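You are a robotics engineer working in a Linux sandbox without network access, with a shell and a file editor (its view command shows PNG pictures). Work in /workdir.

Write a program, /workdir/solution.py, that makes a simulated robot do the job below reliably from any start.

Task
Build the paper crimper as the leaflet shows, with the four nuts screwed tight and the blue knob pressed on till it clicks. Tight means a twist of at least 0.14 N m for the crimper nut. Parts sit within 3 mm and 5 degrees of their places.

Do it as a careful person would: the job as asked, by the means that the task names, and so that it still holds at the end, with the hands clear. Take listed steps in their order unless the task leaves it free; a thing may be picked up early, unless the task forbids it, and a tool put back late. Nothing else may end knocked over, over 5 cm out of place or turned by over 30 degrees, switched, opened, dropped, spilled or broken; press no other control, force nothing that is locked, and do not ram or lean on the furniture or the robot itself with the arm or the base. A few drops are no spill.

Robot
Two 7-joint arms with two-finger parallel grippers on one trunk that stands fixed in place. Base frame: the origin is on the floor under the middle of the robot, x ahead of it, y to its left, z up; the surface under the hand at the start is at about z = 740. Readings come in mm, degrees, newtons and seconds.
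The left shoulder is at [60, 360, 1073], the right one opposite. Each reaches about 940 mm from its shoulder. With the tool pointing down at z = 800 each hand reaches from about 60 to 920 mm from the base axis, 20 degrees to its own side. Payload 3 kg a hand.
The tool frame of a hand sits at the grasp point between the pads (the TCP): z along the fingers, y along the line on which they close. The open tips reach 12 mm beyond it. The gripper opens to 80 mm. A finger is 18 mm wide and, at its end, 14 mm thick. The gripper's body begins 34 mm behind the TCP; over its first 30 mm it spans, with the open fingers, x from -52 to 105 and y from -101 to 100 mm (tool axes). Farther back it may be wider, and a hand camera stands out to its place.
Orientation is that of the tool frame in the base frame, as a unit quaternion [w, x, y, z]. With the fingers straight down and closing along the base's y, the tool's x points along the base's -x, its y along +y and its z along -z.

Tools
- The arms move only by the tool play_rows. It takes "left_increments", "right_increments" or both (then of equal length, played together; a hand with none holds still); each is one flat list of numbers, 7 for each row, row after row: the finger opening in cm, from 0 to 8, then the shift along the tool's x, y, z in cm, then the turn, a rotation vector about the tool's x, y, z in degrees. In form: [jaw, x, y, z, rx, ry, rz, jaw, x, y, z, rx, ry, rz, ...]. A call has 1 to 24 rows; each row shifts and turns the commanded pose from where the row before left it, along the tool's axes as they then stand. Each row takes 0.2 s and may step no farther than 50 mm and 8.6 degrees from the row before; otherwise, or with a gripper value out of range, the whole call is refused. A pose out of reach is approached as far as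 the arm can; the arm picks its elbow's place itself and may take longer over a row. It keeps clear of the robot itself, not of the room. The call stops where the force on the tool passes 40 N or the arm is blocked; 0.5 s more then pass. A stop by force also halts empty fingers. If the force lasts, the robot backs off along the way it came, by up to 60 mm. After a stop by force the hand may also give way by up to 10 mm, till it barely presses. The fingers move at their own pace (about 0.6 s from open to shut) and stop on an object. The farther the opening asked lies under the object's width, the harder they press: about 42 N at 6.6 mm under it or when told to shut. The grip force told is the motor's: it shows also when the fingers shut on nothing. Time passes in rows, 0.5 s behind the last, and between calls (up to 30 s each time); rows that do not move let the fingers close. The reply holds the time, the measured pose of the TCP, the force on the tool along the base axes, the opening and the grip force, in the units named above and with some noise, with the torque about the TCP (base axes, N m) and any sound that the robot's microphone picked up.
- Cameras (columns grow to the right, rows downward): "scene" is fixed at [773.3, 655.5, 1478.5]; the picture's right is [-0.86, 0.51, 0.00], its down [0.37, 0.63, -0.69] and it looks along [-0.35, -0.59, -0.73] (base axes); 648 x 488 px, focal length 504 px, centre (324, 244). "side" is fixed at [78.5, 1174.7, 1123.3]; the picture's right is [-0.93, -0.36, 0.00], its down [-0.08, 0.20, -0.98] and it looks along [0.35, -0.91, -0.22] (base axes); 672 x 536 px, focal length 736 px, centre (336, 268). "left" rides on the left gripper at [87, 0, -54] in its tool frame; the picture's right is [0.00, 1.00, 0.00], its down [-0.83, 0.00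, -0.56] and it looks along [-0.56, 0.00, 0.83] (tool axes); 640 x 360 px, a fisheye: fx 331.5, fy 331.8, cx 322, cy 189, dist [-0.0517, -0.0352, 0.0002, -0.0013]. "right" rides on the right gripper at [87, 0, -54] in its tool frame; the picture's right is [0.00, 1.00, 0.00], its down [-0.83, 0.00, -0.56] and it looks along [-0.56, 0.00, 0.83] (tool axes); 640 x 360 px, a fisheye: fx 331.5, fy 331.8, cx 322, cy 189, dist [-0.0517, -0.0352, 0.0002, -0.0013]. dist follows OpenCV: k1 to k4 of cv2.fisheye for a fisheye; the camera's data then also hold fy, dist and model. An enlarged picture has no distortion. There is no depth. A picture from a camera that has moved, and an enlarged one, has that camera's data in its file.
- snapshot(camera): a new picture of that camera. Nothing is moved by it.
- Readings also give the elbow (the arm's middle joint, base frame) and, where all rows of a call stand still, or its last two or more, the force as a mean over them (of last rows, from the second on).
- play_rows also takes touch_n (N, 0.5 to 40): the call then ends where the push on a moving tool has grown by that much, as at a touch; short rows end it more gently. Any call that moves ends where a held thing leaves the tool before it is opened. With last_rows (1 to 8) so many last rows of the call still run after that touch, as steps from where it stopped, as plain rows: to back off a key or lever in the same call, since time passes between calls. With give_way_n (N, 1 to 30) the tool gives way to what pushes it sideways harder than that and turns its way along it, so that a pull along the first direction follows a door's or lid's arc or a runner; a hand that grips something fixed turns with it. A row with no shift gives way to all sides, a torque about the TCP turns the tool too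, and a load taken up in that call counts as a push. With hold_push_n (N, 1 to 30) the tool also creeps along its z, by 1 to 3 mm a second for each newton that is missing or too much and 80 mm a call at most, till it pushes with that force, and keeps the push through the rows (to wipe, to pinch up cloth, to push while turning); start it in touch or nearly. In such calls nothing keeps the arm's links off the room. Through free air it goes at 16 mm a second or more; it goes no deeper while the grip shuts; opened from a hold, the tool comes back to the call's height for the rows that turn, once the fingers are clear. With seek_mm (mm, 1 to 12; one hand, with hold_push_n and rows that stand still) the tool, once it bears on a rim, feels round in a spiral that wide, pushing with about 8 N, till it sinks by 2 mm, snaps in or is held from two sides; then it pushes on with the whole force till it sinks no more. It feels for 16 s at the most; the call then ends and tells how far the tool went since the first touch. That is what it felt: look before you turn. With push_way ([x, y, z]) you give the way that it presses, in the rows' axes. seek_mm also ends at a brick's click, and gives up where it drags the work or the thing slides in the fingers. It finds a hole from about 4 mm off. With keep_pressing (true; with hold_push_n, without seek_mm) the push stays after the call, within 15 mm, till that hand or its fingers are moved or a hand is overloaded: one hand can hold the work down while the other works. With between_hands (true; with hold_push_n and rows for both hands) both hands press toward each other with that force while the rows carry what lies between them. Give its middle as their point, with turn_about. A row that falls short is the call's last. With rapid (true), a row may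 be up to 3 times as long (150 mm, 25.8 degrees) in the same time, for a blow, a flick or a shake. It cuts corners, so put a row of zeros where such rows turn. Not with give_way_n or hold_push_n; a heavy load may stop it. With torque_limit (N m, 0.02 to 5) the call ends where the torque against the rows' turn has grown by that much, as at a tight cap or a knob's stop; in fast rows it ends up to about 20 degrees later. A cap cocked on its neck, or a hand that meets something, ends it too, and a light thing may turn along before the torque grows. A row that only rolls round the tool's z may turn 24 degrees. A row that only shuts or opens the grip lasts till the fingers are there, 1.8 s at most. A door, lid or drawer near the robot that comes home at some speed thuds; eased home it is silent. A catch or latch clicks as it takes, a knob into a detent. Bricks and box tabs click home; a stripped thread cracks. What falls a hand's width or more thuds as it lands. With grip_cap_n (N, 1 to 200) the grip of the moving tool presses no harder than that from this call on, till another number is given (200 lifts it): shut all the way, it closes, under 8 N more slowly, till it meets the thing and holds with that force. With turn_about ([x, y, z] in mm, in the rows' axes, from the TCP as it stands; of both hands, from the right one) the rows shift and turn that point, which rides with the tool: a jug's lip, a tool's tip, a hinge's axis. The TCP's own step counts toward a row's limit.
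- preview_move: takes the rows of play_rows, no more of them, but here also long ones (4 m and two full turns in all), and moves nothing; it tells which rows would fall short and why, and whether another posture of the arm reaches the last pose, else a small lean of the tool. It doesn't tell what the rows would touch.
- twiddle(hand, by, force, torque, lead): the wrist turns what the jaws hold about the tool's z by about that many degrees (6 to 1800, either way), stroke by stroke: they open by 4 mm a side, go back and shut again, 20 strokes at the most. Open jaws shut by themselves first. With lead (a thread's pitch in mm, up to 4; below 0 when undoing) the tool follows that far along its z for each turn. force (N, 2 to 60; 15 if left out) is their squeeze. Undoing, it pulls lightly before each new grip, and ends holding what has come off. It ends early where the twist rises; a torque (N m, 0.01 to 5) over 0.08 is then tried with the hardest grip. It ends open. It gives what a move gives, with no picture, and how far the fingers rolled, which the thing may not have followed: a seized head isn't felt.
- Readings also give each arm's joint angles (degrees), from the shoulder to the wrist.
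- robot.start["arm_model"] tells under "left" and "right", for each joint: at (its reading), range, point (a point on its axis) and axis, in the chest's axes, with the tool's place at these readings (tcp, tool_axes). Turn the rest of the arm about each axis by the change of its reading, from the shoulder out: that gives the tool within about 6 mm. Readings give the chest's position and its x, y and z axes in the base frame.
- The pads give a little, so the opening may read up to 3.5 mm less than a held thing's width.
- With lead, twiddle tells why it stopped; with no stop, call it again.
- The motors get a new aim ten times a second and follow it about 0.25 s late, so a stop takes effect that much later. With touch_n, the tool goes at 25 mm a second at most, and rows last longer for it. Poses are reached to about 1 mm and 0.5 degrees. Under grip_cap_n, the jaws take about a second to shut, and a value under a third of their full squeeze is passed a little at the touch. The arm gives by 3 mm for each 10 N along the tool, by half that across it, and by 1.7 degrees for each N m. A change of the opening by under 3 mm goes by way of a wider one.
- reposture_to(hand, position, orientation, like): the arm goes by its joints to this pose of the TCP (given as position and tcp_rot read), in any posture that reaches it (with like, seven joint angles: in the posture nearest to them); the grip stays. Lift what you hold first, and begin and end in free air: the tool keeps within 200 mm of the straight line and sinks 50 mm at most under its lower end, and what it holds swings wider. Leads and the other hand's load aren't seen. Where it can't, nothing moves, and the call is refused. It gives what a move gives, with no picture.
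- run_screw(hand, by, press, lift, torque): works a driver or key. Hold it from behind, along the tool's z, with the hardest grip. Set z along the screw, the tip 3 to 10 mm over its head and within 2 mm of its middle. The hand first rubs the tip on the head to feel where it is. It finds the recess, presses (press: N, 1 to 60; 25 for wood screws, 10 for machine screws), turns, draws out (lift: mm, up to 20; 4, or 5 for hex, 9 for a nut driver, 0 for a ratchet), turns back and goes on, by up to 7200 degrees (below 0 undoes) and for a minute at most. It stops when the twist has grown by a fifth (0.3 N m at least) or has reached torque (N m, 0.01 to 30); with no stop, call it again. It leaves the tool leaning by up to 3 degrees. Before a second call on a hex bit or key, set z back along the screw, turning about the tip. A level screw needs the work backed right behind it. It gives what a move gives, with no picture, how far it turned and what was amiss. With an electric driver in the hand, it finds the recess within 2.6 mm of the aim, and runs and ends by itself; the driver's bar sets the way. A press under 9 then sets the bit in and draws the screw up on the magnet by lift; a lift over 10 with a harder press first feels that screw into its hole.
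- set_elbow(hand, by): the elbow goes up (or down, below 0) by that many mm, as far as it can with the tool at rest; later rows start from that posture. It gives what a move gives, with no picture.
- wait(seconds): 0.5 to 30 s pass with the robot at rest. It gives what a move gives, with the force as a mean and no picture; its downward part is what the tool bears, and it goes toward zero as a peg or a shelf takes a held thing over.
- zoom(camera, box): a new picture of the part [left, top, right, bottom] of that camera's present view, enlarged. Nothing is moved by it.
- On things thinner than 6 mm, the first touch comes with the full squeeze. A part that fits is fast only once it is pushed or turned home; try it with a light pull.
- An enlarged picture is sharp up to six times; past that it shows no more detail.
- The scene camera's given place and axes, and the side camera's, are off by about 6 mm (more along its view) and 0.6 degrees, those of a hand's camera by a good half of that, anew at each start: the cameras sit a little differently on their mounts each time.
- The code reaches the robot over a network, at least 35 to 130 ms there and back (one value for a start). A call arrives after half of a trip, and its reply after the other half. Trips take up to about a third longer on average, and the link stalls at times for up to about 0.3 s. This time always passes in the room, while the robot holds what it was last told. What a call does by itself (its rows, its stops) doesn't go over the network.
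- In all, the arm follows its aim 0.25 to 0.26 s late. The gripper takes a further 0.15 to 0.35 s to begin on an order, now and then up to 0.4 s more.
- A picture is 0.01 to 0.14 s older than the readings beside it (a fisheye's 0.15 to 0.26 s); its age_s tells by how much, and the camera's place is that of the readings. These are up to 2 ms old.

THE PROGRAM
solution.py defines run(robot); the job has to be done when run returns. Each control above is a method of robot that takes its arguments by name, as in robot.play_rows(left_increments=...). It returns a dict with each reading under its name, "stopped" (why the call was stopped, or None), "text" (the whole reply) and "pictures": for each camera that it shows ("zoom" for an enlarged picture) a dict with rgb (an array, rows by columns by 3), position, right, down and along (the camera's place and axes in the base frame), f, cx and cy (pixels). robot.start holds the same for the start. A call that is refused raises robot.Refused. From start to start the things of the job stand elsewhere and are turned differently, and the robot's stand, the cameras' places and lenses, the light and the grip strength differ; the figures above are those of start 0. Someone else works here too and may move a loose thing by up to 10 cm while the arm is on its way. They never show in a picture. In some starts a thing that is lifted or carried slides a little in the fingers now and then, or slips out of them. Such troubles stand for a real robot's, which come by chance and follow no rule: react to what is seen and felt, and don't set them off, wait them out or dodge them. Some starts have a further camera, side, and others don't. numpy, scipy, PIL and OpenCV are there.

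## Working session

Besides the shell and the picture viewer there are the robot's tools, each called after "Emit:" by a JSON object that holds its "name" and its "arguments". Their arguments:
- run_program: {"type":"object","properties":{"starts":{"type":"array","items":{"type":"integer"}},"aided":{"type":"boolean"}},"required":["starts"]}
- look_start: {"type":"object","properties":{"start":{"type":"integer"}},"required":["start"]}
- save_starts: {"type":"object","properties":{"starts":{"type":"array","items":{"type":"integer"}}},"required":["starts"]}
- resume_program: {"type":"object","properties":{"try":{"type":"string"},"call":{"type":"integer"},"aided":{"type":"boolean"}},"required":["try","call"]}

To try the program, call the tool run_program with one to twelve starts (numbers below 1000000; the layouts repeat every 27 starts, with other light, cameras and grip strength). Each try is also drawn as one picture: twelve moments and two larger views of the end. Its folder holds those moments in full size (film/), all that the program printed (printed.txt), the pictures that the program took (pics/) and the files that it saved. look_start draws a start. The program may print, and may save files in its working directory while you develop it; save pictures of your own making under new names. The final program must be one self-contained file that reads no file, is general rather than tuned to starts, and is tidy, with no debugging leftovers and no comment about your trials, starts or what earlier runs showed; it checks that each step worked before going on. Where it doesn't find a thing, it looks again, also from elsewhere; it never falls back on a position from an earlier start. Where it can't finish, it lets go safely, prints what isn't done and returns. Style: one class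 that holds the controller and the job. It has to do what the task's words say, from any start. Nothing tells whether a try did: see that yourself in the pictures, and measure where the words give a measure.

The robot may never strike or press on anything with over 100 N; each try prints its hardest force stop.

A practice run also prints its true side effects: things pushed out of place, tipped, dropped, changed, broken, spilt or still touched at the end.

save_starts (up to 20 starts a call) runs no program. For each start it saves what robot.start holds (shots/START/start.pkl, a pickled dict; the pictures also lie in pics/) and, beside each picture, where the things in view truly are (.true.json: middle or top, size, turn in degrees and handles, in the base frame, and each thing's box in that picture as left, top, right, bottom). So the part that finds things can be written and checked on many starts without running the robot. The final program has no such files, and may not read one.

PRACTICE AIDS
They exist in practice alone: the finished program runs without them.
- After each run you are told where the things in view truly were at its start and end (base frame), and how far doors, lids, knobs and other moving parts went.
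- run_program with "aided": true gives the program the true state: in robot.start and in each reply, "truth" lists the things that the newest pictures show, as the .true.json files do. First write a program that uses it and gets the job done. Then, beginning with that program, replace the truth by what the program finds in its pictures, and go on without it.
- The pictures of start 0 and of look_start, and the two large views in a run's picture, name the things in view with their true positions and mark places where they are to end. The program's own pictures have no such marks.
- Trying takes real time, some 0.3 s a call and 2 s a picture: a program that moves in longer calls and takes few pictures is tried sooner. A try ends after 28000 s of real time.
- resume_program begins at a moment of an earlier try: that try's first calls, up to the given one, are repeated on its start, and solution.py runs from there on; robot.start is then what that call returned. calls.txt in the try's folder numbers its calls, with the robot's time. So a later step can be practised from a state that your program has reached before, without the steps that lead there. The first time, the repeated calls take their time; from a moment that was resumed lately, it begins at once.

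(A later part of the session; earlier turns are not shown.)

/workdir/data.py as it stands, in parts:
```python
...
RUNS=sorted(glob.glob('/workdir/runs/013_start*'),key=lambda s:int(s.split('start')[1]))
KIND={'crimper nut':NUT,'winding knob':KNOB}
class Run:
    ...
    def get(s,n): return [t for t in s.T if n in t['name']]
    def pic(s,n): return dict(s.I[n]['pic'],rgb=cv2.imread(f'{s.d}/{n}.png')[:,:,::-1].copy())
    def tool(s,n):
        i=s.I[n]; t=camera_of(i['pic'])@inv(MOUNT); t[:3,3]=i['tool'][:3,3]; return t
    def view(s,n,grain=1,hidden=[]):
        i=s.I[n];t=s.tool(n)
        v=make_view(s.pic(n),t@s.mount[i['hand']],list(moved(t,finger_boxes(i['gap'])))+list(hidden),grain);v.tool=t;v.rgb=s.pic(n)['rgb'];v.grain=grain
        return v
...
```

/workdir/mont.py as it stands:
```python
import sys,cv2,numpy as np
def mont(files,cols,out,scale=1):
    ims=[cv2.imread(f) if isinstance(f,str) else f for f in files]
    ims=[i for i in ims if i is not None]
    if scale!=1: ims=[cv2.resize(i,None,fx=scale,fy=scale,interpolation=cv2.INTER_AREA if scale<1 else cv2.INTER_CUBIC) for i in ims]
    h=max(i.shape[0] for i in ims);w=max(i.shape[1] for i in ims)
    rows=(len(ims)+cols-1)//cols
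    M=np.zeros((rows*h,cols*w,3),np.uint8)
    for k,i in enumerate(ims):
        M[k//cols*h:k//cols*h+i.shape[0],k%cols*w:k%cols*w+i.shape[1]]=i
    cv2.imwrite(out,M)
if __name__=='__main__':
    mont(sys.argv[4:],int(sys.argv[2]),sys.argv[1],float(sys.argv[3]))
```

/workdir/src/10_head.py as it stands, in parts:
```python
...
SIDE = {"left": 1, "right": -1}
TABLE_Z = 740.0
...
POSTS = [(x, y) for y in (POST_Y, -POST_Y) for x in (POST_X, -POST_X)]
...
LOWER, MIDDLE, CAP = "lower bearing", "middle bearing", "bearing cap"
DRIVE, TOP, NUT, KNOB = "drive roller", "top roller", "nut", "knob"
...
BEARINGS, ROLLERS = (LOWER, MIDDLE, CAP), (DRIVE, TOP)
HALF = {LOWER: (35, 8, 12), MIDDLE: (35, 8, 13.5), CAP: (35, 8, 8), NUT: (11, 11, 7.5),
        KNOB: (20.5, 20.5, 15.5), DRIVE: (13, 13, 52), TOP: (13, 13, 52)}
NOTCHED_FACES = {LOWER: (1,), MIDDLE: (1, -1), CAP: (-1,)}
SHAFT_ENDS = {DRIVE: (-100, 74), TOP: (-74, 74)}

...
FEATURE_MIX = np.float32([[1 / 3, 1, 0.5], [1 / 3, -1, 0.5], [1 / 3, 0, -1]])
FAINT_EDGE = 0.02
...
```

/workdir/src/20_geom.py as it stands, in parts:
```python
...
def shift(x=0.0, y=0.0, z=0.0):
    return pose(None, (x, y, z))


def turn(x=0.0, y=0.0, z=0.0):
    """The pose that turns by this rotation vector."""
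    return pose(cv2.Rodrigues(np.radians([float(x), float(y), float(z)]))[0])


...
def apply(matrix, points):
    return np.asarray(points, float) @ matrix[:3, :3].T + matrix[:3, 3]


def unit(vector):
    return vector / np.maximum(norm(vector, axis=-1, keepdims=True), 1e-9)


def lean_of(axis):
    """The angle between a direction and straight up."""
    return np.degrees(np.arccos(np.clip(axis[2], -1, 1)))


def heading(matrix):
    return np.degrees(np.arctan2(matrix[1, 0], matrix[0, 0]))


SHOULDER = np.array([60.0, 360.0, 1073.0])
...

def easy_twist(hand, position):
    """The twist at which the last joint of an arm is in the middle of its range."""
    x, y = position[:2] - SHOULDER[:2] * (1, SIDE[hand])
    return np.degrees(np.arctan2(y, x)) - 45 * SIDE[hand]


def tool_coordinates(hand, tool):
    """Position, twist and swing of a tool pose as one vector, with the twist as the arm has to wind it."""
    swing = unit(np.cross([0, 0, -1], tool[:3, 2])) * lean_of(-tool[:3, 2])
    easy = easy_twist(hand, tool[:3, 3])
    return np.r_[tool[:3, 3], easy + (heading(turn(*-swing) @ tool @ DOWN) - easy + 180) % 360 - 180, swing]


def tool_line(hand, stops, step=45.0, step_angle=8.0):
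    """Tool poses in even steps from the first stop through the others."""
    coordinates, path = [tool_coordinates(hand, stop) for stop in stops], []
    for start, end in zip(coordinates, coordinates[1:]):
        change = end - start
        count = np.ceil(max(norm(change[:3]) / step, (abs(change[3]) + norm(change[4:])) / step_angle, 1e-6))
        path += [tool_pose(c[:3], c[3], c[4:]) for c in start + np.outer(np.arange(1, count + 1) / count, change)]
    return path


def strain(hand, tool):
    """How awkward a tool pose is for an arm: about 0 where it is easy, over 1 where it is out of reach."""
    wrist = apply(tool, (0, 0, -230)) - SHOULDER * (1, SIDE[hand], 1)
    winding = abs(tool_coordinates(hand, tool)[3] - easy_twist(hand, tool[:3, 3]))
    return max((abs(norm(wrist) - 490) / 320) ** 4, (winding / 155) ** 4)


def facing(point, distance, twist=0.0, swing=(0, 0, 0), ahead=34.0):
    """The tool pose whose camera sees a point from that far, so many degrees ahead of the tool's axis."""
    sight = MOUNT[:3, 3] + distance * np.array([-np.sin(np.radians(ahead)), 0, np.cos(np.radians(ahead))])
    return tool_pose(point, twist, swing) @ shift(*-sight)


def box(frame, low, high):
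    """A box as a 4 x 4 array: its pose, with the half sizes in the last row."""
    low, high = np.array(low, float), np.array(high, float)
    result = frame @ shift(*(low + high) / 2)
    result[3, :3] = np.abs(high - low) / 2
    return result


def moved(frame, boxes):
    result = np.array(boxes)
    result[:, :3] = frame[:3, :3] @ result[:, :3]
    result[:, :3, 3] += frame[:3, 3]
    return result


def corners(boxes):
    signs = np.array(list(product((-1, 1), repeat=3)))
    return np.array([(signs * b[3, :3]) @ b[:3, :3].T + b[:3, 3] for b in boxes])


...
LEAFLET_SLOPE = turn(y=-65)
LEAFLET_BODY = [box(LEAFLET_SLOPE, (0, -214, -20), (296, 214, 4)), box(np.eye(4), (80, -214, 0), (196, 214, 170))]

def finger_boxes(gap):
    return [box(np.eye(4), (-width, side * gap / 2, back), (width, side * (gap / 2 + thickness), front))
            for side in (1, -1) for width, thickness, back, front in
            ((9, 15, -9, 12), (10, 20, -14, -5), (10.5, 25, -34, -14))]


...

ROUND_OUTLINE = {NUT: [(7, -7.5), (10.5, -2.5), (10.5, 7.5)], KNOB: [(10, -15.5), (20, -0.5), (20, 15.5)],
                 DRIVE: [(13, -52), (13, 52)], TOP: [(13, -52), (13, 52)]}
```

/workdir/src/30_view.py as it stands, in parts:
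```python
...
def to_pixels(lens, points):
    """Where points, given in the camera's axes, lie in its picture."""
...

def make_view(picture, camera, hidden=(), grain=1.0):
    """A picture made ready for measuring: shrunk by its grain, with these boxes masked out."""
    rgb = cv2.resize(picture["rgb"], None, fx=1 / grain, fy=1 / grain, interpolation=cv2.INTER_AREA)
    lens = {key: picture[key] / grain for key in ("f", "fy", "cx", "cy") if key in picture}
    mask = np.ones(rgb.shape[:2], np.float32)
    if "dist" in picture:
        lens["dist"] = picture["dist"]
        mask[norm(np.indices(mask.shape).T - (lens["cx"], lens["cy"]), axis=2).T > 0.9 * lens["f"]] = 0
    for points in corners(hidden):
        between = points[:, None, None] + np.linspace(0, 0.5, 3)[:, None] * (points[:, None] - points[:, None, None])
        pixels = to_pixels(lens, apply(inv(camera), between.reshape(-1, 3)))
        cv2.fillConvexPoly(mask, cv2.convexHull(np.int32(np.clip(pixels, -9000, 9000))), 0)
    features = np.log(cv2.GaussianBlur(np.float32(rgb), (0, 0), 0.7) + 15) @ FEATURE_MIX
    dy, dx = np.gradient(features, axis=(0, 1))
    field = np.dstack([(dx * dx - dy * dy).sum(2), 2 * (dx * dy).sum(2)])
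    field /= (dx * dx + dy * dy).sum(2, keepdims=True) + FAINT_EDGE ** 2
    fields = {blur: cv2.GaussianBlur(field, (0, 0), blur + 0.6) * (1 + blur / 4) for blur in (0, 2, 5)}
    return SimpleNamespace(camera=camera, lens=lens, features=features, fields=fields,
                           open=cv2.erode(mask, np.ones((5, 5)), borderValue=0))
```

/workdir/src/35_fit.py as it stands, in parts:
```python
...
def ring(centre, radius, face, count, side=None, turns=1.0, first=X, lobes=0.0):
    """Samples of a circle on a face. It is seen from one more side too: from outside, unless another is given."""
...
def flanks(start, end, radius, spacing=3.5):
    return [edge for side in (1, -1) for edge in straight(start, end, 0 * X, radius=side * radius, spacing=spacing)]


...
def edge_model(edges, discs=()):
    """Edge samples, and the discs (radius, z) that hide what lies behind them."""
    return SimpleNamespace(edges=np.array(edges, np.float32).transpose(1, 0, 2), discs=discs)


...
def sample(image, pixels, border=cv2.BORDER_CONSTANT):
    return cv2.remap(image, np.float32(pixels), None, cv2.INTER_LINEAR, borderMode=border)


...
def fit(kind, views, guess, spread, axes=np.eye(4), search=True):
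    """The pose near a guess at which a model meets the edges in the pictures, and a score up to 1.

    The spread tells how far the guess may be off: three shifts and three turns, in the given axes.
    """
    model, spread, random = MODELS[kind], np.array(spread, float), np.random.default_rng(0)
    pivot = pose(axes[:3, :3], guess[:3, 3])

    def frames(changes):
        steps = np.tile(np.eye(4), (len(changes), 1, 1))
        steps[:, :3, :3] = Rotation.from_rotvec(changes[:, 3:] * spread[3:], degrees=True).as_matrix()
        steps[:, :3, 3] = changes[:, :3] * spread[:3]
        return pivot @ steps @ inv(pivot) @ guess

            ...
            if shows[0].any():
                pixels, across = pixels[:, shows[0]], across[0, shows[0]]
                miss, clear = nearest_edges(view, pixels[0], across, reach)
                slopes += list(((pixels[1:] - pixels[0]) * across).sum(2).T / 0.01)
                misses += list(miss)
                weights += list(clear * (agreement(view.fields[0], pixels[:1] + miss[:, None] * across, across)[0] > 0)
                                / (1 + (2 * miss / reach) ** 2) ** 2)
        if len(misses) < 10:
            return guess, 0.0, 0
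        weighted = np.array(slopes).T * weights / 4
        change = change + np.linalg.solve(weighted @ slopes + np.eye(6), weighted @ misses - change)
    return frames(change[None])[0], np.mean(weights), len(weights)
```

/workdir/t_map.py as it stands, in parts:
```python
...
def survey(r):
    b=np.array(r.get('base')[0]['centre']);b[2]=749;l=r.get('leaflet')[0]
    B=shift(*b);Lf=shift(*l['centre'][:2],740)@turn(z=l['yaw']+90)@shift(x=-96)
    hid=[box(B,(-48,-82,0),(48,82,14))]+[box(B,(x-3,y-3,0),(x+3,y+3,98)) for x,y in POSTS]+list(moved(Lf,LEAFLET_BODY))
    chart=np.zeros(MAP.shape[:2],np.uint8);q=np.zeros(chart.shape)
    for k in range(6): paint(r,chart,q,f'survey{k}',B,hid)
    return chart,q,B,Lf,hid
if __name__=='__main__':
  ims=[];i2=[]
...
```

```bash
cd /workdir && cat > t_res.py <<'E'
from data import *
np.set_printoptions(precision=1,suppress=True,linewidth=200)
for d in RUNS[3],RUNS[5],RUNS[4]:
    r=Run(d);b=np.array(r.get('base')[0]['centre']);last=None
    for k in range(13):
        if f'part{k}_1' not in r.I: continue
        t=r.I[f'part{k}_0']['truth'];kind=KIND.get(t['name'],t['name']);c=np.array(t['centre'])
        if kind in ROLLERS or t['tilt']>0: continue
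        out=[]
        for j in 0,1,'raw':
            n=f'part{k}_{j}';i=r.I[n]
            v=r.view(n,2 if j!='raw' else 1)
            F,s,_=fit(kind,[v],shift(*c)@turn(z=t['yaw']+90),(2,2,.1,.1,.1,3 if kind!=KNOB else 15))
            mv=(i['tool'][:3,3]-last) if last is not None else np.zeros(3);last=i['tool'][:3,3]
            out.append(f"{(F[:3,3]-c)[:2]} {s:.2f} mv {mv.round()} age {i['pic'].get('age_s')}")
        print(r.n,k,i['hand'],kind[:5],c,*out)
E
python3 t_res.py
```

```text
6 0 left nut [502. 234. 747.] [-0.2  0.2] 0.29 mv [0. 0. 0.] age 0.225 [ 1.4 -0.4] 0.26 mv [ 0. 89. -0.] age 0.258 [ 1.9 -0.8] 0.33 mv [0. 0. 0.] age 0.248
6 2 left middl [566. 171. 762.] [-0.3  0. ] 0.71 mv [  60. -152.   12.] age 0.236 [ 0.9 -0.1] 0.64 mv [-3. 89. -0.] age 0.236 [0.6 0.3] 0.60 mv [0. 0. 0.] age 0.236
6 3 left nut [507. 170. 756.] [-4.5  3.2] 0.17 mv [-53.  -2. -13.] age 0.245 [-0.3  0.9] 0.25 mv [ -1. -91.   1.] age 0.231 [-0.7  0.3] 0.51 mv [0. 0. 0.] age 0.228
6 4 left nut [636.  84. 756.] [1.2 0.6] 0.26 mv [131.   7.   0.] age 0.237 [0.1 1. ] 0.27 mv [ -3. -91.   0.] age 0.247 [-0.3  0.8] 0.50 mv [0. 0. 0.] age 0.237
6 5 left lower [734.  12. 761.] [1.1 2. ] 0.51 mv [ 54.  18. -16.] age 0.233 [-0.4  0.1] 0.56 mv [ -1. -91.   3.] age 0.249 [-0.9  0.5] 0.51 mv [0. 0. 0.] age 0.239
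6 6 left beari [508. -10. 757.] [-0.4  0.3] 0.66 mv [-185.  -22.   24.] age 0.242 [1.3 0.7] 0.64 mv [ 0. 90.  1.] age 0.258 [1.  0.3] 0.57 mv [0. 0. 0.] age 0.258
6 7 right beari [705. -73. 757.] [0.7 0.5] 0.58 mv [ 158. -154.  -26.] age 0.159 [0.9 0.1] 0.70 mv [-2. 91.  2.] age 0.155 [-0.1  0.1] 0.48 mv [0. 0. 0.] age 0.165
6 8 right middl [501. -94. 762.] [0.7 0.3] 0.68 mv [-163.  -22.   24.] age 0.161 [0.6 0.1] 0.70 mv [  1. -89.  -0.] age 0.178 [-0.1  0.2] 0.58 mv [0. 0. 0.] age 0.178
6 9 right nut [ 414. -109.  747.] [ 0.5 -0. ] 0.27 mv [-82. -15. -12.] age 0.164 [-5.3  2.3] 0.16 mv [-2. 92.  1.] age 0.18 [ 0.2 -0.1] 0.27 mv [0. 0. 0.] age 0.156
6 10 right knob [ 485. -250.  764.] [-0.1  0. ] 0.34 mv [  70. -144.    5.] age 0.176 [-0.2 -0.1] 0.38 mv [ -0. -87.  -1.] age 0.172 [-0.3 -0.5] 0.44 mv [0. 0. 0.] age 0.162
8 0 left nut [516. 425. 747.] [-1.1 -0.7] 0.31 mv [0. 0. 0.] age 0.223 [-0.3 -0.2] 0.29 mv [ 1. 94.  1.] age 0.232 [ 0.4 -1.1] 0.34 mv [0. 0. 0.] age 0.209
8 1 left middl [767. 387. 753.] [ 0.  -0.4] 0.70 mv [247. -42.   9.] age 0.207 [-0.7 -0.9] 0.66 mv [ -3. -87.   4.] age 0.207 [-1.2 -0.1] 0.60 mv [0. 0. 0.] age 0.207
8 2 left lower [539. 336. 761.] [-0.1 -0. ] 0.71 mv [-228.   38.   -1.] age 0.228 [-1.5 -0.1] 0.52 mv [  4. -91.   1.] age 0.208 [-2.1 -0. ] 0.63 mv [0. 0. 0.] age 0.204
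8 3 left middl [638. 321. 762.] [-1.6  0.3] 0.50 mv [ 95. -15.  -3.] age 0.204 [0.6 0.4] 0.67 mv [ 4. 91. -0.] age 0.213 [ 0.3 -0.2] 0.61 mv [0. 0. 0.] age 0.21
8 4 left nut [801. 255. 756.] [0.4 0.8] 0.29 mv [127. -66. -33.] age 0.212 [-0.8  1.3] 0.27 mv [  1. -90.  -3.] age 0.209 [-1.5  0.7] 0.72 mv [0. 0. 0.] age 0.208
8 5 left beari [515. 215. 757.] [-1.3 -0.3] 0.66 mv [-253.  -40.   39.] age 0.23 [-0.   0.1] 0.79 mv [ 0. 91. -1.] age 0.23 [-0.  -0.2] 0.59 mv [0. 0. 0.] age 0.216
8 6 left nut [654. 127. 756.] [0.8 0. ] 0.29 mv [143. -86. -12.] age 0.215 [-1.1 -0.1] 0.28 mv [ -0. -95.   2.] age 0.204 [-1.1  0.2] 0.56 mv [0. 0. 0.] age 0.204
8 7 left nut [556. 112. 756.] [-1.1  0.1] 0.25 mv [-94. -14.  -1.] age 0.21 [0.4 0.1] 0.29 mv [-1. 93. -1.] age 0.21 [ 0.3 -0.7] 0.44 mv [0. 0. 0.] age 0.22
8 8 left beari [785.  91. 757.] [-0.3  1.2] 0.56 mv [185. -24. -18.] age 0.212 [-1.1  1.3] 0.53 mv [ -6. -87.   4.] age 0.212 [-1.   0.4] 0.46 mv [0. 0. 0.] age 0.211
8 9 left lower [515.  39. 761.] [-0.1  0.2] 0.60 mv [-230.   38.   28.] age 0.209 [-1.3 -0.4] 0.59 mv [  4. -94.  -2.] age 0.209 [-1.6  0.1] 0.52 mv [0. 0. 0.] age 0.229
8 12 right knob [ 686. -288.  764.] [-0.2 -0.1] 0.36 mv [ 172. -324.   -4.] age 0.183 [-0.2  0.4] 0.36 mv [ 3. 88. -3.] age 0.165 [-0.1  0. ] 0.49 mv [0. 0. 0.] age 0.164
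7 0 left nut [514. 412. 747.] [0.2 0.7] 0.30 mv [0. 0. 0.] age 0.204 [0.5 0.5] 0.28 mv [-0. 87. -1.] age 0.2 [0.6 0.1] 0.48 mv [0. 0. 0.] age 0.227
7 2 left middl [384. 257. 762.] [ 0.7 -0.1] 0.63 mv [-137. -154.   12.] age 0.224 [-0.   0.2] 0.71 mv [  2. -90.   2.] age 0.203 [-0.1 -0.2] 0.66 mv [0. 0. 0.] age 0.217
7 3 left middl [309. 178. 762.] [ 0.6 -0.1] 0.69 mv [-77.  11.  -2.] age 0.222 [-0.4 -0.5] 0.54 mv [  0. -89.   1.] age 0.204 [-0.1 -0.3] 0.64 mv [0. 0. 0.] age 0.228
7 4 left lower [445. 127. 761.] [ 0.1 -0.1] 0.60 mv [138.  41.  -0.] age 0.216 [ 0. -0.] 0.67 mv [ -0. -93.  -1.] age 0.209 [-0.3  0. ] 0.62 mv [0. 0. 0.] age 0.223
7 5 left nut [266.  87. 747.] [0.1 0.2] 0.29 mv [-176.  -39.  -11.] age 0.2 [-0.1  0.6] 0.29 mv [ 2. 90.  0.] age 0.216 [-0.2 -0. ] 0.41 mv [0. 0. 0.] age 0.197
7 6 left beari [537.  67. 757.] [ 0.2 -0. ] 0.67 mv [267. -20.  13.] age 0.213 [-0.1  0.1] 0.62 mv [ -4. -91.  -1.] age 0.216 [-0.5  0.3] 0.52 mv [0. 0. 0.] age 0.217
7 7 left beari [314.  10. 757.] [0.8 0.3] 0.83 mv [-221.   34.    1.] age 0.218 [-1.8 -0.1] 0.64 mv [  2. -91.  -2.] age 0.201 [-0.4  0.4] 0.66 mv [0. 0. 0.] age 0.226
7 8 right knob [557. -17. 764.] [-0.1 -0.2] 0.37 mv [247. -30.  -7.] age 0.167 [0.1 0.2] 0.38 mv [-5. 94.  3.] age 0.194 [0.1 0. ] 0.40 mv [0. 0. 0.] age 0.171
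7 9 right lower [ 317. -106.  761.] [ 0.3 -0.3] 0.59 mv [-240.  -92.    4.] age 0.184 [ 0.1 -0.3] 0.59 mv [  1. -86.   2.] age 0.183 [-0.3 -0. ] 0.58 mv [0. 0. 0.] age 0.173
7 10 right nut [ 466. -150.  756.] [ 0.9 -0. ] 0.25 mv [151.  43. -16.] age 0.184 [0.5 0. ] 0.26 mv [  1. -90.   3.] age 0.193 [1.4 0.5] 0.35 mv [0. 0. 0.] age 0.164
```

```bash
cd /workdir && cat > src/40_map.py <<'E'


# ---------------------------------------------------------------- spotting parts on the table

MAP_CELL = 2.0
MAP = np.stack(np.meshgrid(np.arange(150, 950, MAP_CELL), np.arange(-700, 660, MAP_CELL), TABLE_Z + 22,
                           indexing="ij"), -1)[:, :, 0].astype(np.float32)


def from_above(view):
    """A picture's features laid on the map, and how steeply it sees each cell (0 where it does not)."""
    pixels = to_pixels(view.lens, apply(inv(view.camera), MAP))
    steepness = unit(view.camera[:3, 3] - MAP)[..., 2]
    return sample(view.features, pixels, cv2.BORDER_REPLICATE), steepness * (sample(view.open, pixels) > 0.9)


def greenest_place(views):
    """The middle of the largest deep teal patch, which is the crimper's plate."""
    total, weight = 0, 1e-6
    for view in views:
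        features, steepness = from_above(view)
        total, weight = total + features[..., 1:].sum(2) * steepness ** 8, weight + steepness ** 8
    tint = cv2.GaussianBlur(np.maximum(total / weight, -0.6), (0, 0), 28 / MAP_CELL)
    return MAP[np.unravel_index(tint.argmin(), tint.shape)]


def colour_masks(features, wood):
    """How much each cell looks like each kind of part, from 0 to 1, judged against the board's colour."""
    light, red, yellow = np.moveaxis(features - wood, 2, 0)
    grey = (abs(red + 0.17) < 0.1) & (abs(yellow + 0.37) < 0.17)
    around = cv2.dilate(cv2.medianBlur(light, 5), np.ones((21, 21)))
    black = grey * np.clip((np.minimum(around, 0.15) - light - 0.15) / 0.35, 0, 1)
    steel = grey * np.clip(cv2.blur(abs(light - cv2.blur(light, (3, 3))) * grey, (5, 5)) / 0.025, 0, 1) * (1 - black)
    gold = ((yellow - 2 * red > 0.2) & (yellow > -0.15)) | ((light > 0.45) & (yellow > -0.3))
    return {LOWER: black, MIDDLE: gold, CAP: (red > 0.25) & (yellow < 0.4), NUT: gold, KNOB: yellow < -0.68,
            DRIVE: steel, TOP: steel}


def stencil(kind, angle):
    """A filter that is 1 on a lone patch of this part's size and falls with like colour around it."""
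    reach = np.arange(-64, 65, 2 * MAP_CELL)
    x, y = np.moveaxis(abs(np.stack(np.meshgrid(reach, reach, indexing="ij"), -1) @ turn(z=angle)[:2, :2]), 2, 0)
    length, width = FOOTPRINT[kind]
    outside = np.maximum(x - length, y - width) if length > width else np.hypot(x, y) - length
    inner, outer = outside < -1, (outside > 9) & (outside < 16)
    return np.float32(inner / inner.sum() - (1.5 if length > width else 3) * outer / outer.sum())


FOOTPRINT = {LOWER: (35, 9), MIDDLE: (35, 9), CAP: (35, 9), NUT: (10, 10), KNOB: (19, 19), DRIVE: (48, 12), TOP: (48, 12)}
STENCILS = {kind: [(angle, stencil(kind, angle)) for angle in range(0, 180, 12 if length > width else 180)]
            for kind, (length, width) in FOOTPRINT.items()}


def spot(kind, mask):
    """Places where a colour mask shows a patch like this part: a level pose along it, and a score up to 1."""
    mask = cv2.resize(np.float32(mask), None, fx=0.5, fy=0.5, interpolation=cv2.INTER_AREA)
    scores = np.array([cv2.filter2D(mask, -1, stencil, borderType=cv2.BORDER_CONSTANT) for _, stencil in STENCILS[kind]])
    best, found = scores.max(0), []
    while best.max() > 0.25:
        i, j = np.unravel_index(best.argmax(), best.shape)
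        frame = shift(*MAP[2 * i, 2 * j] + (1, 1, 0)) @ turn(z=STENCILS[kind][scores[:, i, j].argmax()][0])
        found.append(SimpleNamespace(kind=kind, frame=frame, score=float(best[i, j])))
        cv2.circle(best, (int(j), int(i)), 6, 0, -1)
    return found
E
cat > t_spot.py <<'E'
from data import *
import sys
np.set_printoptions(precision=1,suppress=True,linewidth=200)
def sight(r,n,B,hid,kinds=HALF):
    v=r.view(n,hidden=hid);f,st=from_above(v)
    local=apply(inv(B),MAP);on=(abs(local[...,0])<150)&(abs(local[...,1])<360)&(abs(local[...,1])>125)&(st>.5)
    if on.sum()<300: return [],None
    wood=np.median(f[on],0);M=colour_masks(f,wood)
    return [s for k in kinds if k!=TOP for s in spot(k,M[k]*(st>.6))],(wood,M,st)
def setup(r):
    b=np.array(r.get('base')[0]['centre']);b[2]=749;l=r.get('leaflet')[0]
    B=shift(*b);Lf=shift(*l['centre'][:2],740)@turn(z=l['yaw']+90)@shift(x=-96)
    hid=[box(B,(x-3,y-3,0),(x+3,y+3,98)) for x,y in POSTS]+[box(Lf@LEAFLET_SLOPE,(10,-210,-2),(296,210,0))]
    return B,Lf,hid
if __name__=='__main__':
  for d in RUNS:
    r=Run(d);B,Lf,hid=setup(r);t0=time.time();S=[];W=[]
    for k in range(6):
        s,x=sight(r,f'survey{k}',B,hid);S+=s;W.append(x[0] if x else [0,0,0])
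    out=[]
    for kind in LOWER,MIDDLE,CAP,NUT,KNOB,DRIVE:
        T=[t for t in r.T if KIND.get(t['name'],t['name']).replace('top r','drive r')==kind]
        C=[np.array(t['centre'][:2])+((0,13) if t['name']==DRIVE else 0) for t in T]
        true=[max([s.score for s in S if s.kind==kind and norm(s.frame[:2,3]-c)<15],default=0) for c in C]
        false=sorted([(round(s.score,2),*(s.frame-B)[:2,3].astype(int).tolist()) for s in S if s.kind==kind and min(norm(s.frame[:2,3]-c) for c in C)>=15],reverse=True)[:2]
        out.append(f'{kind[:5]} {[round(x,2) for x in true]} F{false}')
    print(r.n,round(time.time()-t0,1),(np.array(W)[:,0]*10),'\n    '.join(['']+out))
E
python3 t_spot.py
```

```text
0 3.6 [49.  48.1 48.7 47.7 48.9 48.4] 
    lower [0.88, 0.97] F[(0.92, 279, -211), (0.9, -73, -591)]
    middl [0.97, 0.95] F[(0.84, -93, 33), (0.61, -89, 33)]
    beari [1.0, 0.98] F[(0.66, -101, 161), (0.62, -149, 165)]
    nut [1.0, 0.67, 1.0, 1.0] F[(0.61, -185, 365), (0.54, -189, 321)]
    knob [1.0] F[(0.29, -113, -207)]
    drive [0.74, 0.87] F[(0.74, -113, -259), (0.73, -37, -211)]
3 3.3 [50.4 50.6 51.  49.8 48.9 49.6] 
    lower [0.94, 0.85] F[(0.89, 295, -221), (0.88, 75, -593)]
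    middl [1.0, 1.0] F[(0.58, 55, 347), (0.54, 47, 395)]
    beari [0.95, 1.0] F[(0.62, -13, 251), (0.57, 23, 227)]
    nut [0.98, 0.99, 1.0, 0.99] F[(0.99, -181, 163), (0.6, 51, 355)]
    knob [0.99] F[(0.3, -113, -197)]
    drive [0.84, 0.82] F[(0.75, -109, -253), (0.65, -41, -209)]
5 4.0 [50.5 50.  47.7 47.4 47.8 48.4] 
    lower [0.72, 0.71] F[(0.95, 31, 405), (0.91, 287, -179)]
    middl [1.0, 0.98] F[(0.6, 27, 205), (0.54, -129, 105)]
    beari [0.98, 0.93] F[(0.79, -13, 133), (0.62, -13, 125)]
    nut [1.0, 0.95, 1.0, 0.99] F[(0.56, 67, 237), (0.56, 27, 205)]
    knob [1.0] F[(0.26, -113, -203)]
    drive [0.8, 0.86] F[(0.71, -33, -211), (0.71, -109, -263)]
6 3.8 [49.7 48.3 49.2 49.8 50.6 50.1] 
    lower [0.8, 0.89] F[(0.84, -419, -215), (0.83, 225, -275)]
    middl [0.99, 1.0] F[(0.96, -99, 105), (0.9, -91, 109)]
    beari [0.95, 1.0] F[(0.63, 129, 105), (0.61, -67, 177)]
    nut [1.0, 1.0, 0.96, 1.0] F[(0.76, -183, 93), (0.62, -115, 105)]
    knob [1.0] F[(0.28, -107, -199), (0.27, -107, -199)]
    drive [0.6, 0.76] F[(0.84, -107, -251), (0.79, -31, -223)]
7 3.7 [50.7 49.6 49.6 48.6 47.  48.9] 
    lower [0.83, 0.92] F[(0.89, 303, -241), (0.88, 39, -593)]
    middl [0.99, 0.98] F[(0.93, 379, 311), (0.62, -129, 183)]
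    beari [1.0, 0.99] F[(0.58, 99, 79), (0.55, 99, 79)]
    nut [0.94, 0.9, 0.83, 1.0] F[(0.54, -129, 179), (0.53, -129, 187)]
    knob [1.0] F[(0.6, 115, -1), (0.32, -113, -197)]
    drive [0.88, 0.82] F[(0.85, -105, -253), (0.71, -37, -209)]
8 4.1 [50.  47.6 48.7 49.2 48.5 48.9] 
    lower [0.89, 0.88] F[(0.89, 75, -589), (0.85, 211, -221)]
    middl [1.0, 0.99] F[(0.56, 135, 403), (0.55, 95, 435)]
    beari [0.96, 0.99] F[(0.58, -109, 239), (0.55, 135, 147)]
    nut [0.96, 1.0, 1.0, 0.9] F[(0.81, -341, 199), (0.36, 135, 403)]
    knob [1.0] F[(0.9, 51, -269), (0.26, -109, -201)]
    drive [0.95, 0.85] F[(0.72, -33, -209), (0.71, -29, -249)]
10 3.8 [50.6 49.9 49.3 48.1 49.  47.8] 
    lower [0.89, 0.98] F[(0.89, 295, -253), (0.89, 27, -589)]
    middl [1.0, 1.0] F[(0.9, 383, 307), (0.71, 159, 287)]
    beari [1.0, 0.97] F[(0.59, -129, 83), (0.53, -1, 371)]
    nut [1.0, 0.93, 1.0, 1.0] F[(0.62, 155, 307), (0.52, 27, 159)]
    knob [1.0] F[(0.29, -113, -197)]
    drive [0.84, 0.87] F[(0.68, -33, -209), (0.66, -33, -257)]
12 4.2 [52.1 51.6 51.4 50.1 49.8 50.2] 
    lower [0.91, 0.92] F[(0.89, 31, -593), (0.87, 147, -593)]
    middl [0.99, 1.0] F[(0.71, 375, 307), (0.67, -17, 167)]
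    beari [0.89, 0.95] F[(0.58, -157, 59), (0.58, -181, 227)]
    nut [1.0, 1.0, 0.93, 0.96] F[(0.93, 151, 319), (0.59, 371, 323)]
    knob [1.0] F[(0.97, 63, -269), (0.32, -113, -201)]
    drive [0.9, 0.88] F[(0.86, -109, -257), (0.83, -37, -253)]
15 4.1 [50.1 49.5 50.2 49.1 48.7 48.6] 
    lower [0.56, 0.86] F[(0.88, 39, -589), (0.88, -65, -593)]
    middl [0.99, 0.99] F[(0.54, 387, 427), (0.52, -13, 203)]
    beari [0.99, 0.93] F[(0.61, 135, 151), (0.57, 131, 191)]
    nut [0.94, 0.98, 0.94, 1.0] F[(0.61, 371, 323), (0.6, 15, 247)]
    knob [1.0] F[(0.29, -117, -197)]
    drive [0.85, 0.88] F[(0.7, -41, -209), (0.65, -37, -261)]
16 4.1 [50.5 49.2 48.2 47.4 47.3 46. ] 
    lower [0.96, 0.9] F[(0.89, 279, -589), (0.88, 31, -589)]
    middl [1.0, 0.92] F[(0.93, 115, 39), (0.89, 131, 7)]
    beari [0.88, 0.88] F[(0.48, 427, -301), (0.48, 395, -393)]
    nut [1.0, 1.0, 1.0, 1.0] F[(0.58, -173, 275), (0.58, -177, 315)]
    knob [0.99] F[(0.29, -113, -193)]
    drive [0.86, 0.89] F[(0.67, -33, -257), (0.67, -37, -205)]
18 4.4 [51.9 50.9 51.2 49.4 49.1 50. ] 
    lower [0.93, 0.98] F[(0.9, -27, -589), (0.88, -127, -593)]
    middl [0.99, 1.0] F[(0.62, 381, 427), (0.61, 125, 7)]
    beari [0.97, 0.92] F[(0.56, -183, 39), (0.55, 365, -381)]
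    nut [1.0, 1.0, 1.0, 0.81] F[(0.57, 141, 243), (0.5, 125, 19)]
    knob [0.99] F[(0.99, -15, 107)]
    drive [0.83, 0.78] F[(0.64, -35, -205), (0.64, -107, -217)]
21 4.4 [51.9 51.2 50.2 50.  49.7 49.8] 
    lower [0.91, 0.85] F[(0.92, 31, -587), (0.89, 287, -227)]
    middl [0.95, 1.0] F[(0.62, 119, 205), (0.62, 115, 153)]
    beari [1.0, 0.92] F[(0.59, -29, 241), (0.58, -77, 237)]
    nut [1.0, 1.0, 1.0, 1.0] F[(0.53, 123, 205), (0.53, 111, 161)]
    knob [0.99] F[(0.3, -113, -199)]
    drive [0.86, 0.87] F[(0.69, -41, -259), (0.66, -41, -211)]
```

```bash
cd /workdir && python3 - <<'E'
s=open('src/20_geom.py').read()
a=s.index('def lean_of');b=s.index('def heading')
s=s[:a]+'''def lean_of(axes):
    """The angle between directions and straight up."""
    return np.degrees(np.arccos(np.clip(axes[..., 2], -1, 1)))


'''+s[b:]
a=s.index('def easy_twist');b=s.index('def tool_line')
s=s[:a]+'''def easy_twist(hand, position):
    """The twist at which the last joint of an arm is in the middle of its range."""
    away = position - SHOULDER * (1, SIDE[hand], 1)
    return np.degrees(np.arctan2(away[..., 1], away[..., 0])) - 45 * SIDE[hand]


def winding(hand, tools):
    """How far tool poses are twisted from the easy twist."""
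    twist = np.degrees(np.arctan2(-tools[..., 1, 0] - tools[..., 0, 1], tools[..., 1, 1] - tools[..., 0, 0]))
    return (twist - easy_twist(hand, tools[..., :3, 3]) + 180) % 360 - 180


def tool_coordinates(hand, tool):
    """Position, twist and swing of a tool pose as one vector, with the twist as the arm has to wind it."""
    swing = unit(np.cross([0, 0, -1], tool[:3, 2])) * lean_of(-tool[:3, 2])
    return np.r_[tool[:3, 3], easy_twist(hand, tool[:3, 3]) + winding(hand, tool), swing]


'''+s[b:]
a=s.index('def strain');b=s.index('def facing')
s=s[:a]+'''def strain(hand, tools):
    """How awkward tool poses are for an arm: about 0 where they are easy, over 1 where out of reach."""
    wrist = tools[..., :3, 3] - 230 * tools[..., :3, 2] - SHOULDER * (1, SIDE[hand], 1)
    return np.maximum((abs(norm(wrist, axis=-1) - 490) / 320) ** 4, (winding(hand, tools) / 155) ** 4)


'''+s[b:]
a=s.index('ROUND_OUTLINE = ')
s=s[:a].rstrip()+'\n'
s=s.replace('''LEAFLET_BODY = [''','''LEAFLET_FACE = [box(LEAFLET_SLOPE, (10, -220, -2), (300, 220, 0))]
LEAFLET_BODY = [''')
open('src/20_geom.py','w').write(s)

s=open('src/10_head.py').read()
s=s.replace('''SHAFT_ENDS = {''','''ROUND_OUTLINE = {NUT: [(7, -7.5), (10.5, -2.5), (10.5, 7.5)], KNOB: [(10, -15.5), (20, -0.5), (20, 15.5)],
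                 DRIVE: [(13, -52), (13, 52)], TOP: [(13, -52), (13, 52)]}
FOOTPRINT = {LOWER: (35, 9), MIDDLE: (35, 9), CAP: (35, 9), NUT: (10, 10), KNOB: (19, 19),
             DRIVE: (48, 12), TOP: (48, 12)}
SHAFT_ENDS = {''')
open('src/10_head.py','w').write(s)

s=open('src/35_fit.py').read()
s=s.replace("return guess, 0.0, 0","return SimpleNamespace(frame=guess, score=0.0, evidence=-np.inf)")
s=s.replace("return frames(change[None])[0], np.mean(weights), len(weights)","return SimpleNamespace(frame=frames(change[None])[0], score=np.mean(weights),\n                           evidence=np.sum(weights) - 0.3 * len(weights))")
s=s.replace('''at which a model meets the edges in the pictures, and a score up to 1.

    The spread tells how far the guess may be off: three shifts and three turns, in the given axes.
''','''at which a model meets the edges in the pictures.

    The spread tells how far the guess may be off: three shifts and three turns, in the given axes.
    The score is the share of the model's edges that were met; the evidence compares one model with another.
''')
open('src/35_fit.py','w').write(s)

s=open('src/40_map.py').read()
s=s.replace('''FOOTPRINT = {LOWER: (35, 9), MIDDLE: (35, 9), CAP: (35, 9), NUT: (10, 10), KNOB: (19, 19), DRIVE: (48, 12), TOP: (48, 12)}
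''','')
open('src/40_map.py','w').write(s)

s=open('src/30_view.py').read()
a=s.index('def make_view')
s=s[:a]+'''def make_view(picture, tool, mount, grain=1.0):
    """A picture made ready for measuring, shrunk by its grain."""
    rgb = cv2.resize(picture["rgb"], None, fx=1 / grain, fy=1 / grain, interpolation=cv2.INTER_AREA)
    lens = {key: picture[key] / grain for key in ("f", "fy", "cx", "cy") if key in picture}
    mask = np.ones(rgb.shape[:2], np.float32)
    if "dist" in picture:
        lens["dist"] = picture["dist"]
        mask[norm(np.indices(mask.shape).T - (lens["cx"], lens["cy"]), axis=2).T > 0.9 * lens["f"]] = 0
    features = np.log(cv2.GaussianBlur(np.float32(rgb), (0, 0), 0.7) + 15) @ FEATURE_MIX
    dy, dx = np.gradient(features, axis=(0, 1))
    field = np.dstack([(dx * dx - dy * dy).sum(2), 2 * (dx * dy).sum(2)])
    field /= (dx * dx + dy * dy).sum(2, keepdims=True) + FAINT_EDGE ** 2
    fields = {blur: cv2.GaussianBlur(field, (0, 0), blur + 0.6) * (1 + blur / 4) for blur in (0, 2, 5)}
    return SimpleNamespace(tool=tool, camera=tool @ mount, lens=lens, features=features, fields=fields,
                           open=cv2.erode(mask, np.ones((5, 5)), borderValue=0))


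def without(view, boxes):
    """The view with these boxes masked out."""
    mask = np.ones_like(view.open)
    for points in corners(boxes):
        between = points[:, None, None] + np.linspace(0, 0.5, 3)[:, None] * (points[:, None] - points[:, None, None])
        pixels = to_pixels(view.lens, apply(inv(view.camera), between.reshape(-1, 3)))
        cv2.fillConvexPoly(mask, cv2.convexHull(np.int32(np.clip(pixels, -9000, 9000))), 0)
    return SimpleNamespace(**{**vars(view), "open": view.open * cv2.erode(mask, np.ones((5, 5)))})
'''
open('src/30_view.py','w').write(s)
s=open('data.py').read()
s=s.replace("v=make_view(s.pic(n),t@s.mount[i['hand']],list(moved(t,finger_boxes(i['gap'])))+list(hidden),grain);v.tool=t;","v=without(make_view(s.pic(n),t,s.mount[i['hand']],grain),list(moved(t,finger_boxes(i['gap'])))+list(hidden));")
open('data.py','w').write(s)
E
cat > t_gear.py <<'E'
from data import *
np.set_printoptions(precision=2,suppress=True,linewidth=200)
def band(views,frame,z0,z1):
    side=unit(np.cross(frame[:3,2],Z))
    P=np.array([apply(frame,(0,0,z))+12*(Z*np.cos(a)+side*np.sin(a)) for z in np.linspace(z0,z1,5) for a in np.linspace(-.6,.6,15)])
    return np.mean([sample(v.features,to_pixels(v.lens,apply(inv(v.camera),P))[None])[0] for v in views],(0,1))
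for d in RUNS:
    r=Run(d);b=np.array(r.get('base')[0]['centre'])
    for k in range(13):
        if f'part{k}_1' not in r.I: continue
        t=r.I[f'part{k}_0']['truth'];kind=t['name'];c=np.array(t['centre'])
        if kind not in ROLLERS: continue
        c[1]=b[1]-235
        V=[r.view(f'part{k}_{j}',r.I[f'part{k}_{j}']['pic']['f']/norm(c-r.I[f'part{k}_{j}']['pic']['position'])/1.5) for j in (0,1)]
        f=fit(kind,V,shift(*c)@turn(x=-90),(3,3,2,2,.1,3));F=f.frame
        print(r.n,kind,(F[:3,3]-c),round(f.score,2),'gear',band(V,F,44,50)-band(V,F,30,38),'other',band(V,F,-50,-44)-band(V,F,-38,-30))
E
python3 t_gear.py
```

```text
0 top roller [-0.56 -0.44  1.18] 0.41 gear [0.1  0.02 0.07] other [-0.02  0.    0.  ]
0 drive roller [-0.54 -0.69  0.07] 0.44 gear [-0.59 -0.24 -0.49] other [-0.02  0.    0.  ]
3 top roller [-0.61 -0.11  1.61] 0.43 gear [0.2  0.02 0.06] other [-0.01  0.    0.01]
3 drive roller [-0.56 -0.57  1.01] 0.44 gear [-0.6  -0.29 -0.57] other [-0.02  0.    0.01]
5 top roller [-1.26 -0.69  0.86] 0.47 gear [0.13 0.03 0.08] other [-0.03  0.01  0.01]
5 drive roller [-1.33 -0.22  0.68] 0.51 gear [-0.64 -0.27 -0.55] other [-0.03  0.    0.01]
6 top roller [-0.33  0.07  1.83] 0.39 gear [0.15 0.02 0.07] other [-0.02  0.    0.  ]
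6 drive roller [-0.32  0.06  1.63] 0.5 gear [-0.65 -0.28 -0.56] other [-0.03  0.    0.01]
7 top roller [-0.75 -0.43  2.01] 0.42 gear [0.12 0.03 0.07] other [-0.01  0.    0.  ]
7 drive roller [-0.87 -0.6   1.59] 0.44 gear [-0.63 -0.27 -0.55] other [-0.02  0.    0.01]
8 top roller [-1.01 -0.03  1.44] 0.44 gear [0.12 0.02 0.06] other [-0.02  0.    0.01]
8 drive roller [-0.97 -0.48  1.25] 0.46 gear [-0.66 -0.28 -0.55] other [-0.02  0.    0.01]
10 top roller [-1.15 -0.19  1.93] 0.44 gear [0.14 0.03 0.07] other [-0.01  0.    0.  ]
10 drive roller [-3.21 -0.55  0.65] 0.35 gear [-0.66 -0.27 -0.53] other [-0.02  0.    0.  ]
12 top roller [-1.03 -0.61  0.55] 0.41 gear [0.15 0.01 0.05] other [-0.01  0.    0.01]
12 drive roller [-1.15  0.76  1.62] 0.48 gear [-0.62 -0.3  -0.58] other [-0.03  0.    0.01]
15 top roller [-1.58 -0.79  1.4 ] 0.44 gear [0.13 0.02 0.07] other [-0.02  0.01  0.01]
15 drive roller [-1.34 -0.55  0.98] 0.49 gear [-0.66 -0.27 -0.53] other [-0.02  0.01  0.01]
16 top roller [-0.72 -0.45  1.86] 0.44 gear [0.1  0.02 0.06] other [-0.01  0.    0.  ]
16 drive roller [-0.77 -0.1   1.63] 0.46 gear [-0.63 -0.28 -0.56] other [-0.02  0.    0.  ]
18 top roller [-0.71 -1.02  0.53] 0.41 gear [0.16 0.02 0.06] other [-0.02  0.    0.01]
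18 drive roller [-0.7  -0.57  0.76] 0.48 gear [-0.59 -0.27 -0.54] other [-0.02  0.    0.01]
21 top roller [-0.8  -0.69  1.27] 0.45 gear [0.17 0.02 0.07] other [-0.01  0.    0.01]
21 drive roller [-0.77 -0.42  1.36] 0.5 gear [-0.6  -0.27 -0.54] other [-0.03  0.    0.01]
```

```bash
cd /workdir && grep -o "gap [0-9.]* [0-9.]*" runs/011_start2/log.txt | awk '$3>20{print $2}' | uniq -c | head -60 | tr '\n' ';'; python3 - <<'E'
from data import *
r=Run(RUNS[0]);print(r.get('roller'))
np.set_printoptions(precision=2,suppress=True,linewidth=200)
def model(R,Re,shaft,end,er):
    edges = flanks(-51 * Z, 51 * Z, R, spacing=8)
    for side in (-1, 1):
        edges += flanks(side * 60 * Z, side*(end - 2) * Z, shaft, spacing=1.5)
        edges += ring(side * 52 * Z, Re, side * Z, 28) + ring(side*end * Z, er, side * Z, 18)
    return edge_model(edges,[(12,52),(12,-52)])
D=[]
for d in RUNS:
    r=Run(d);b=np.array(r.get('base')[0]['centre'])
    for k in range(13):
        if f'part{k}_1' not in r.I: continue
        t=r.I[f'part{k}_0']['truth'];kind=t['name'];c=np.array(t['centre'])
        if kind not in ROLLERS: continue
        c[1]=b[1]-235
        D.append((c,[r.view(f'part{k}_{j}',r.I[f'part{k}_{j}']['pic']['f']/norm(c-r.I[f'part{k}_{j}']['pic']['position'])/1.5) for j in (0,1)]))
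for p in ((12.7,12,5,74,4),(13.5,13,5,74,4),(14.3,13.5,5,74,4),(13.5,13,5,73,4.5),(13.5,13,5,75,4.5)):
    MODELS[TOP]=model(*p);E=[]
    for c,V in D:
        f=fit(TOP,V,shift(*c)@shift(2,3,-3)@turn(x=-90),(4,4,3,2,.1,3));E.append([*(f.frame[:3,3]-c),f.score])
    print(p,np.mean(E,0),np.std(E,0))
E
```

```text
      7 15.7;      7 15.5;      2 25.4;      3 25.3;      7 15.5;      7 15.8;      5 25.2;      7 0.1;      7 15.7;      2 21.2;     10 21.1;[{'name': 'drive roller', 'centre': [438.0, -328.0, 768.0], 'size': [26.0, 26.0, 174.0], 'yaw': -177.0, 'tilt': 90, 'foot_top_z': [755.0, 781.0]}, {'name': 'top roller', 'centre': [508.0, -315.0, 768.0], 'size': [26.0, 26.0, 148.0], 'yaw': -179.0, 'tilt': 90, 'foot_top_z': [755.0, 781.0]}]
(12.7, 12, 5, 74, 4) [-1.51  0.12 -0.36  0.41] [1.29 0.81 1.6  0.04]
(13.5, 13, 5, 74, 4) [-1.34  0.05 -1.39  0.45] [1.57 0.67 0.83 0.07]
(14.3, 13.5, 5, 74, 4) [-0.96  0.02 -1.63  0.42] [1.69 0.66 0.99 0.03]
(13.5, 13, 5, 73, 4.5) [-1.44  0.14 -0.87  0.47] [1.4  0.8  1.58 0.07]
(13.5, 13, 5, 75, 4.5) [ 0.09 -0.52 -1.16  0.46] [0.89 0.68 1.26 0.06]
```

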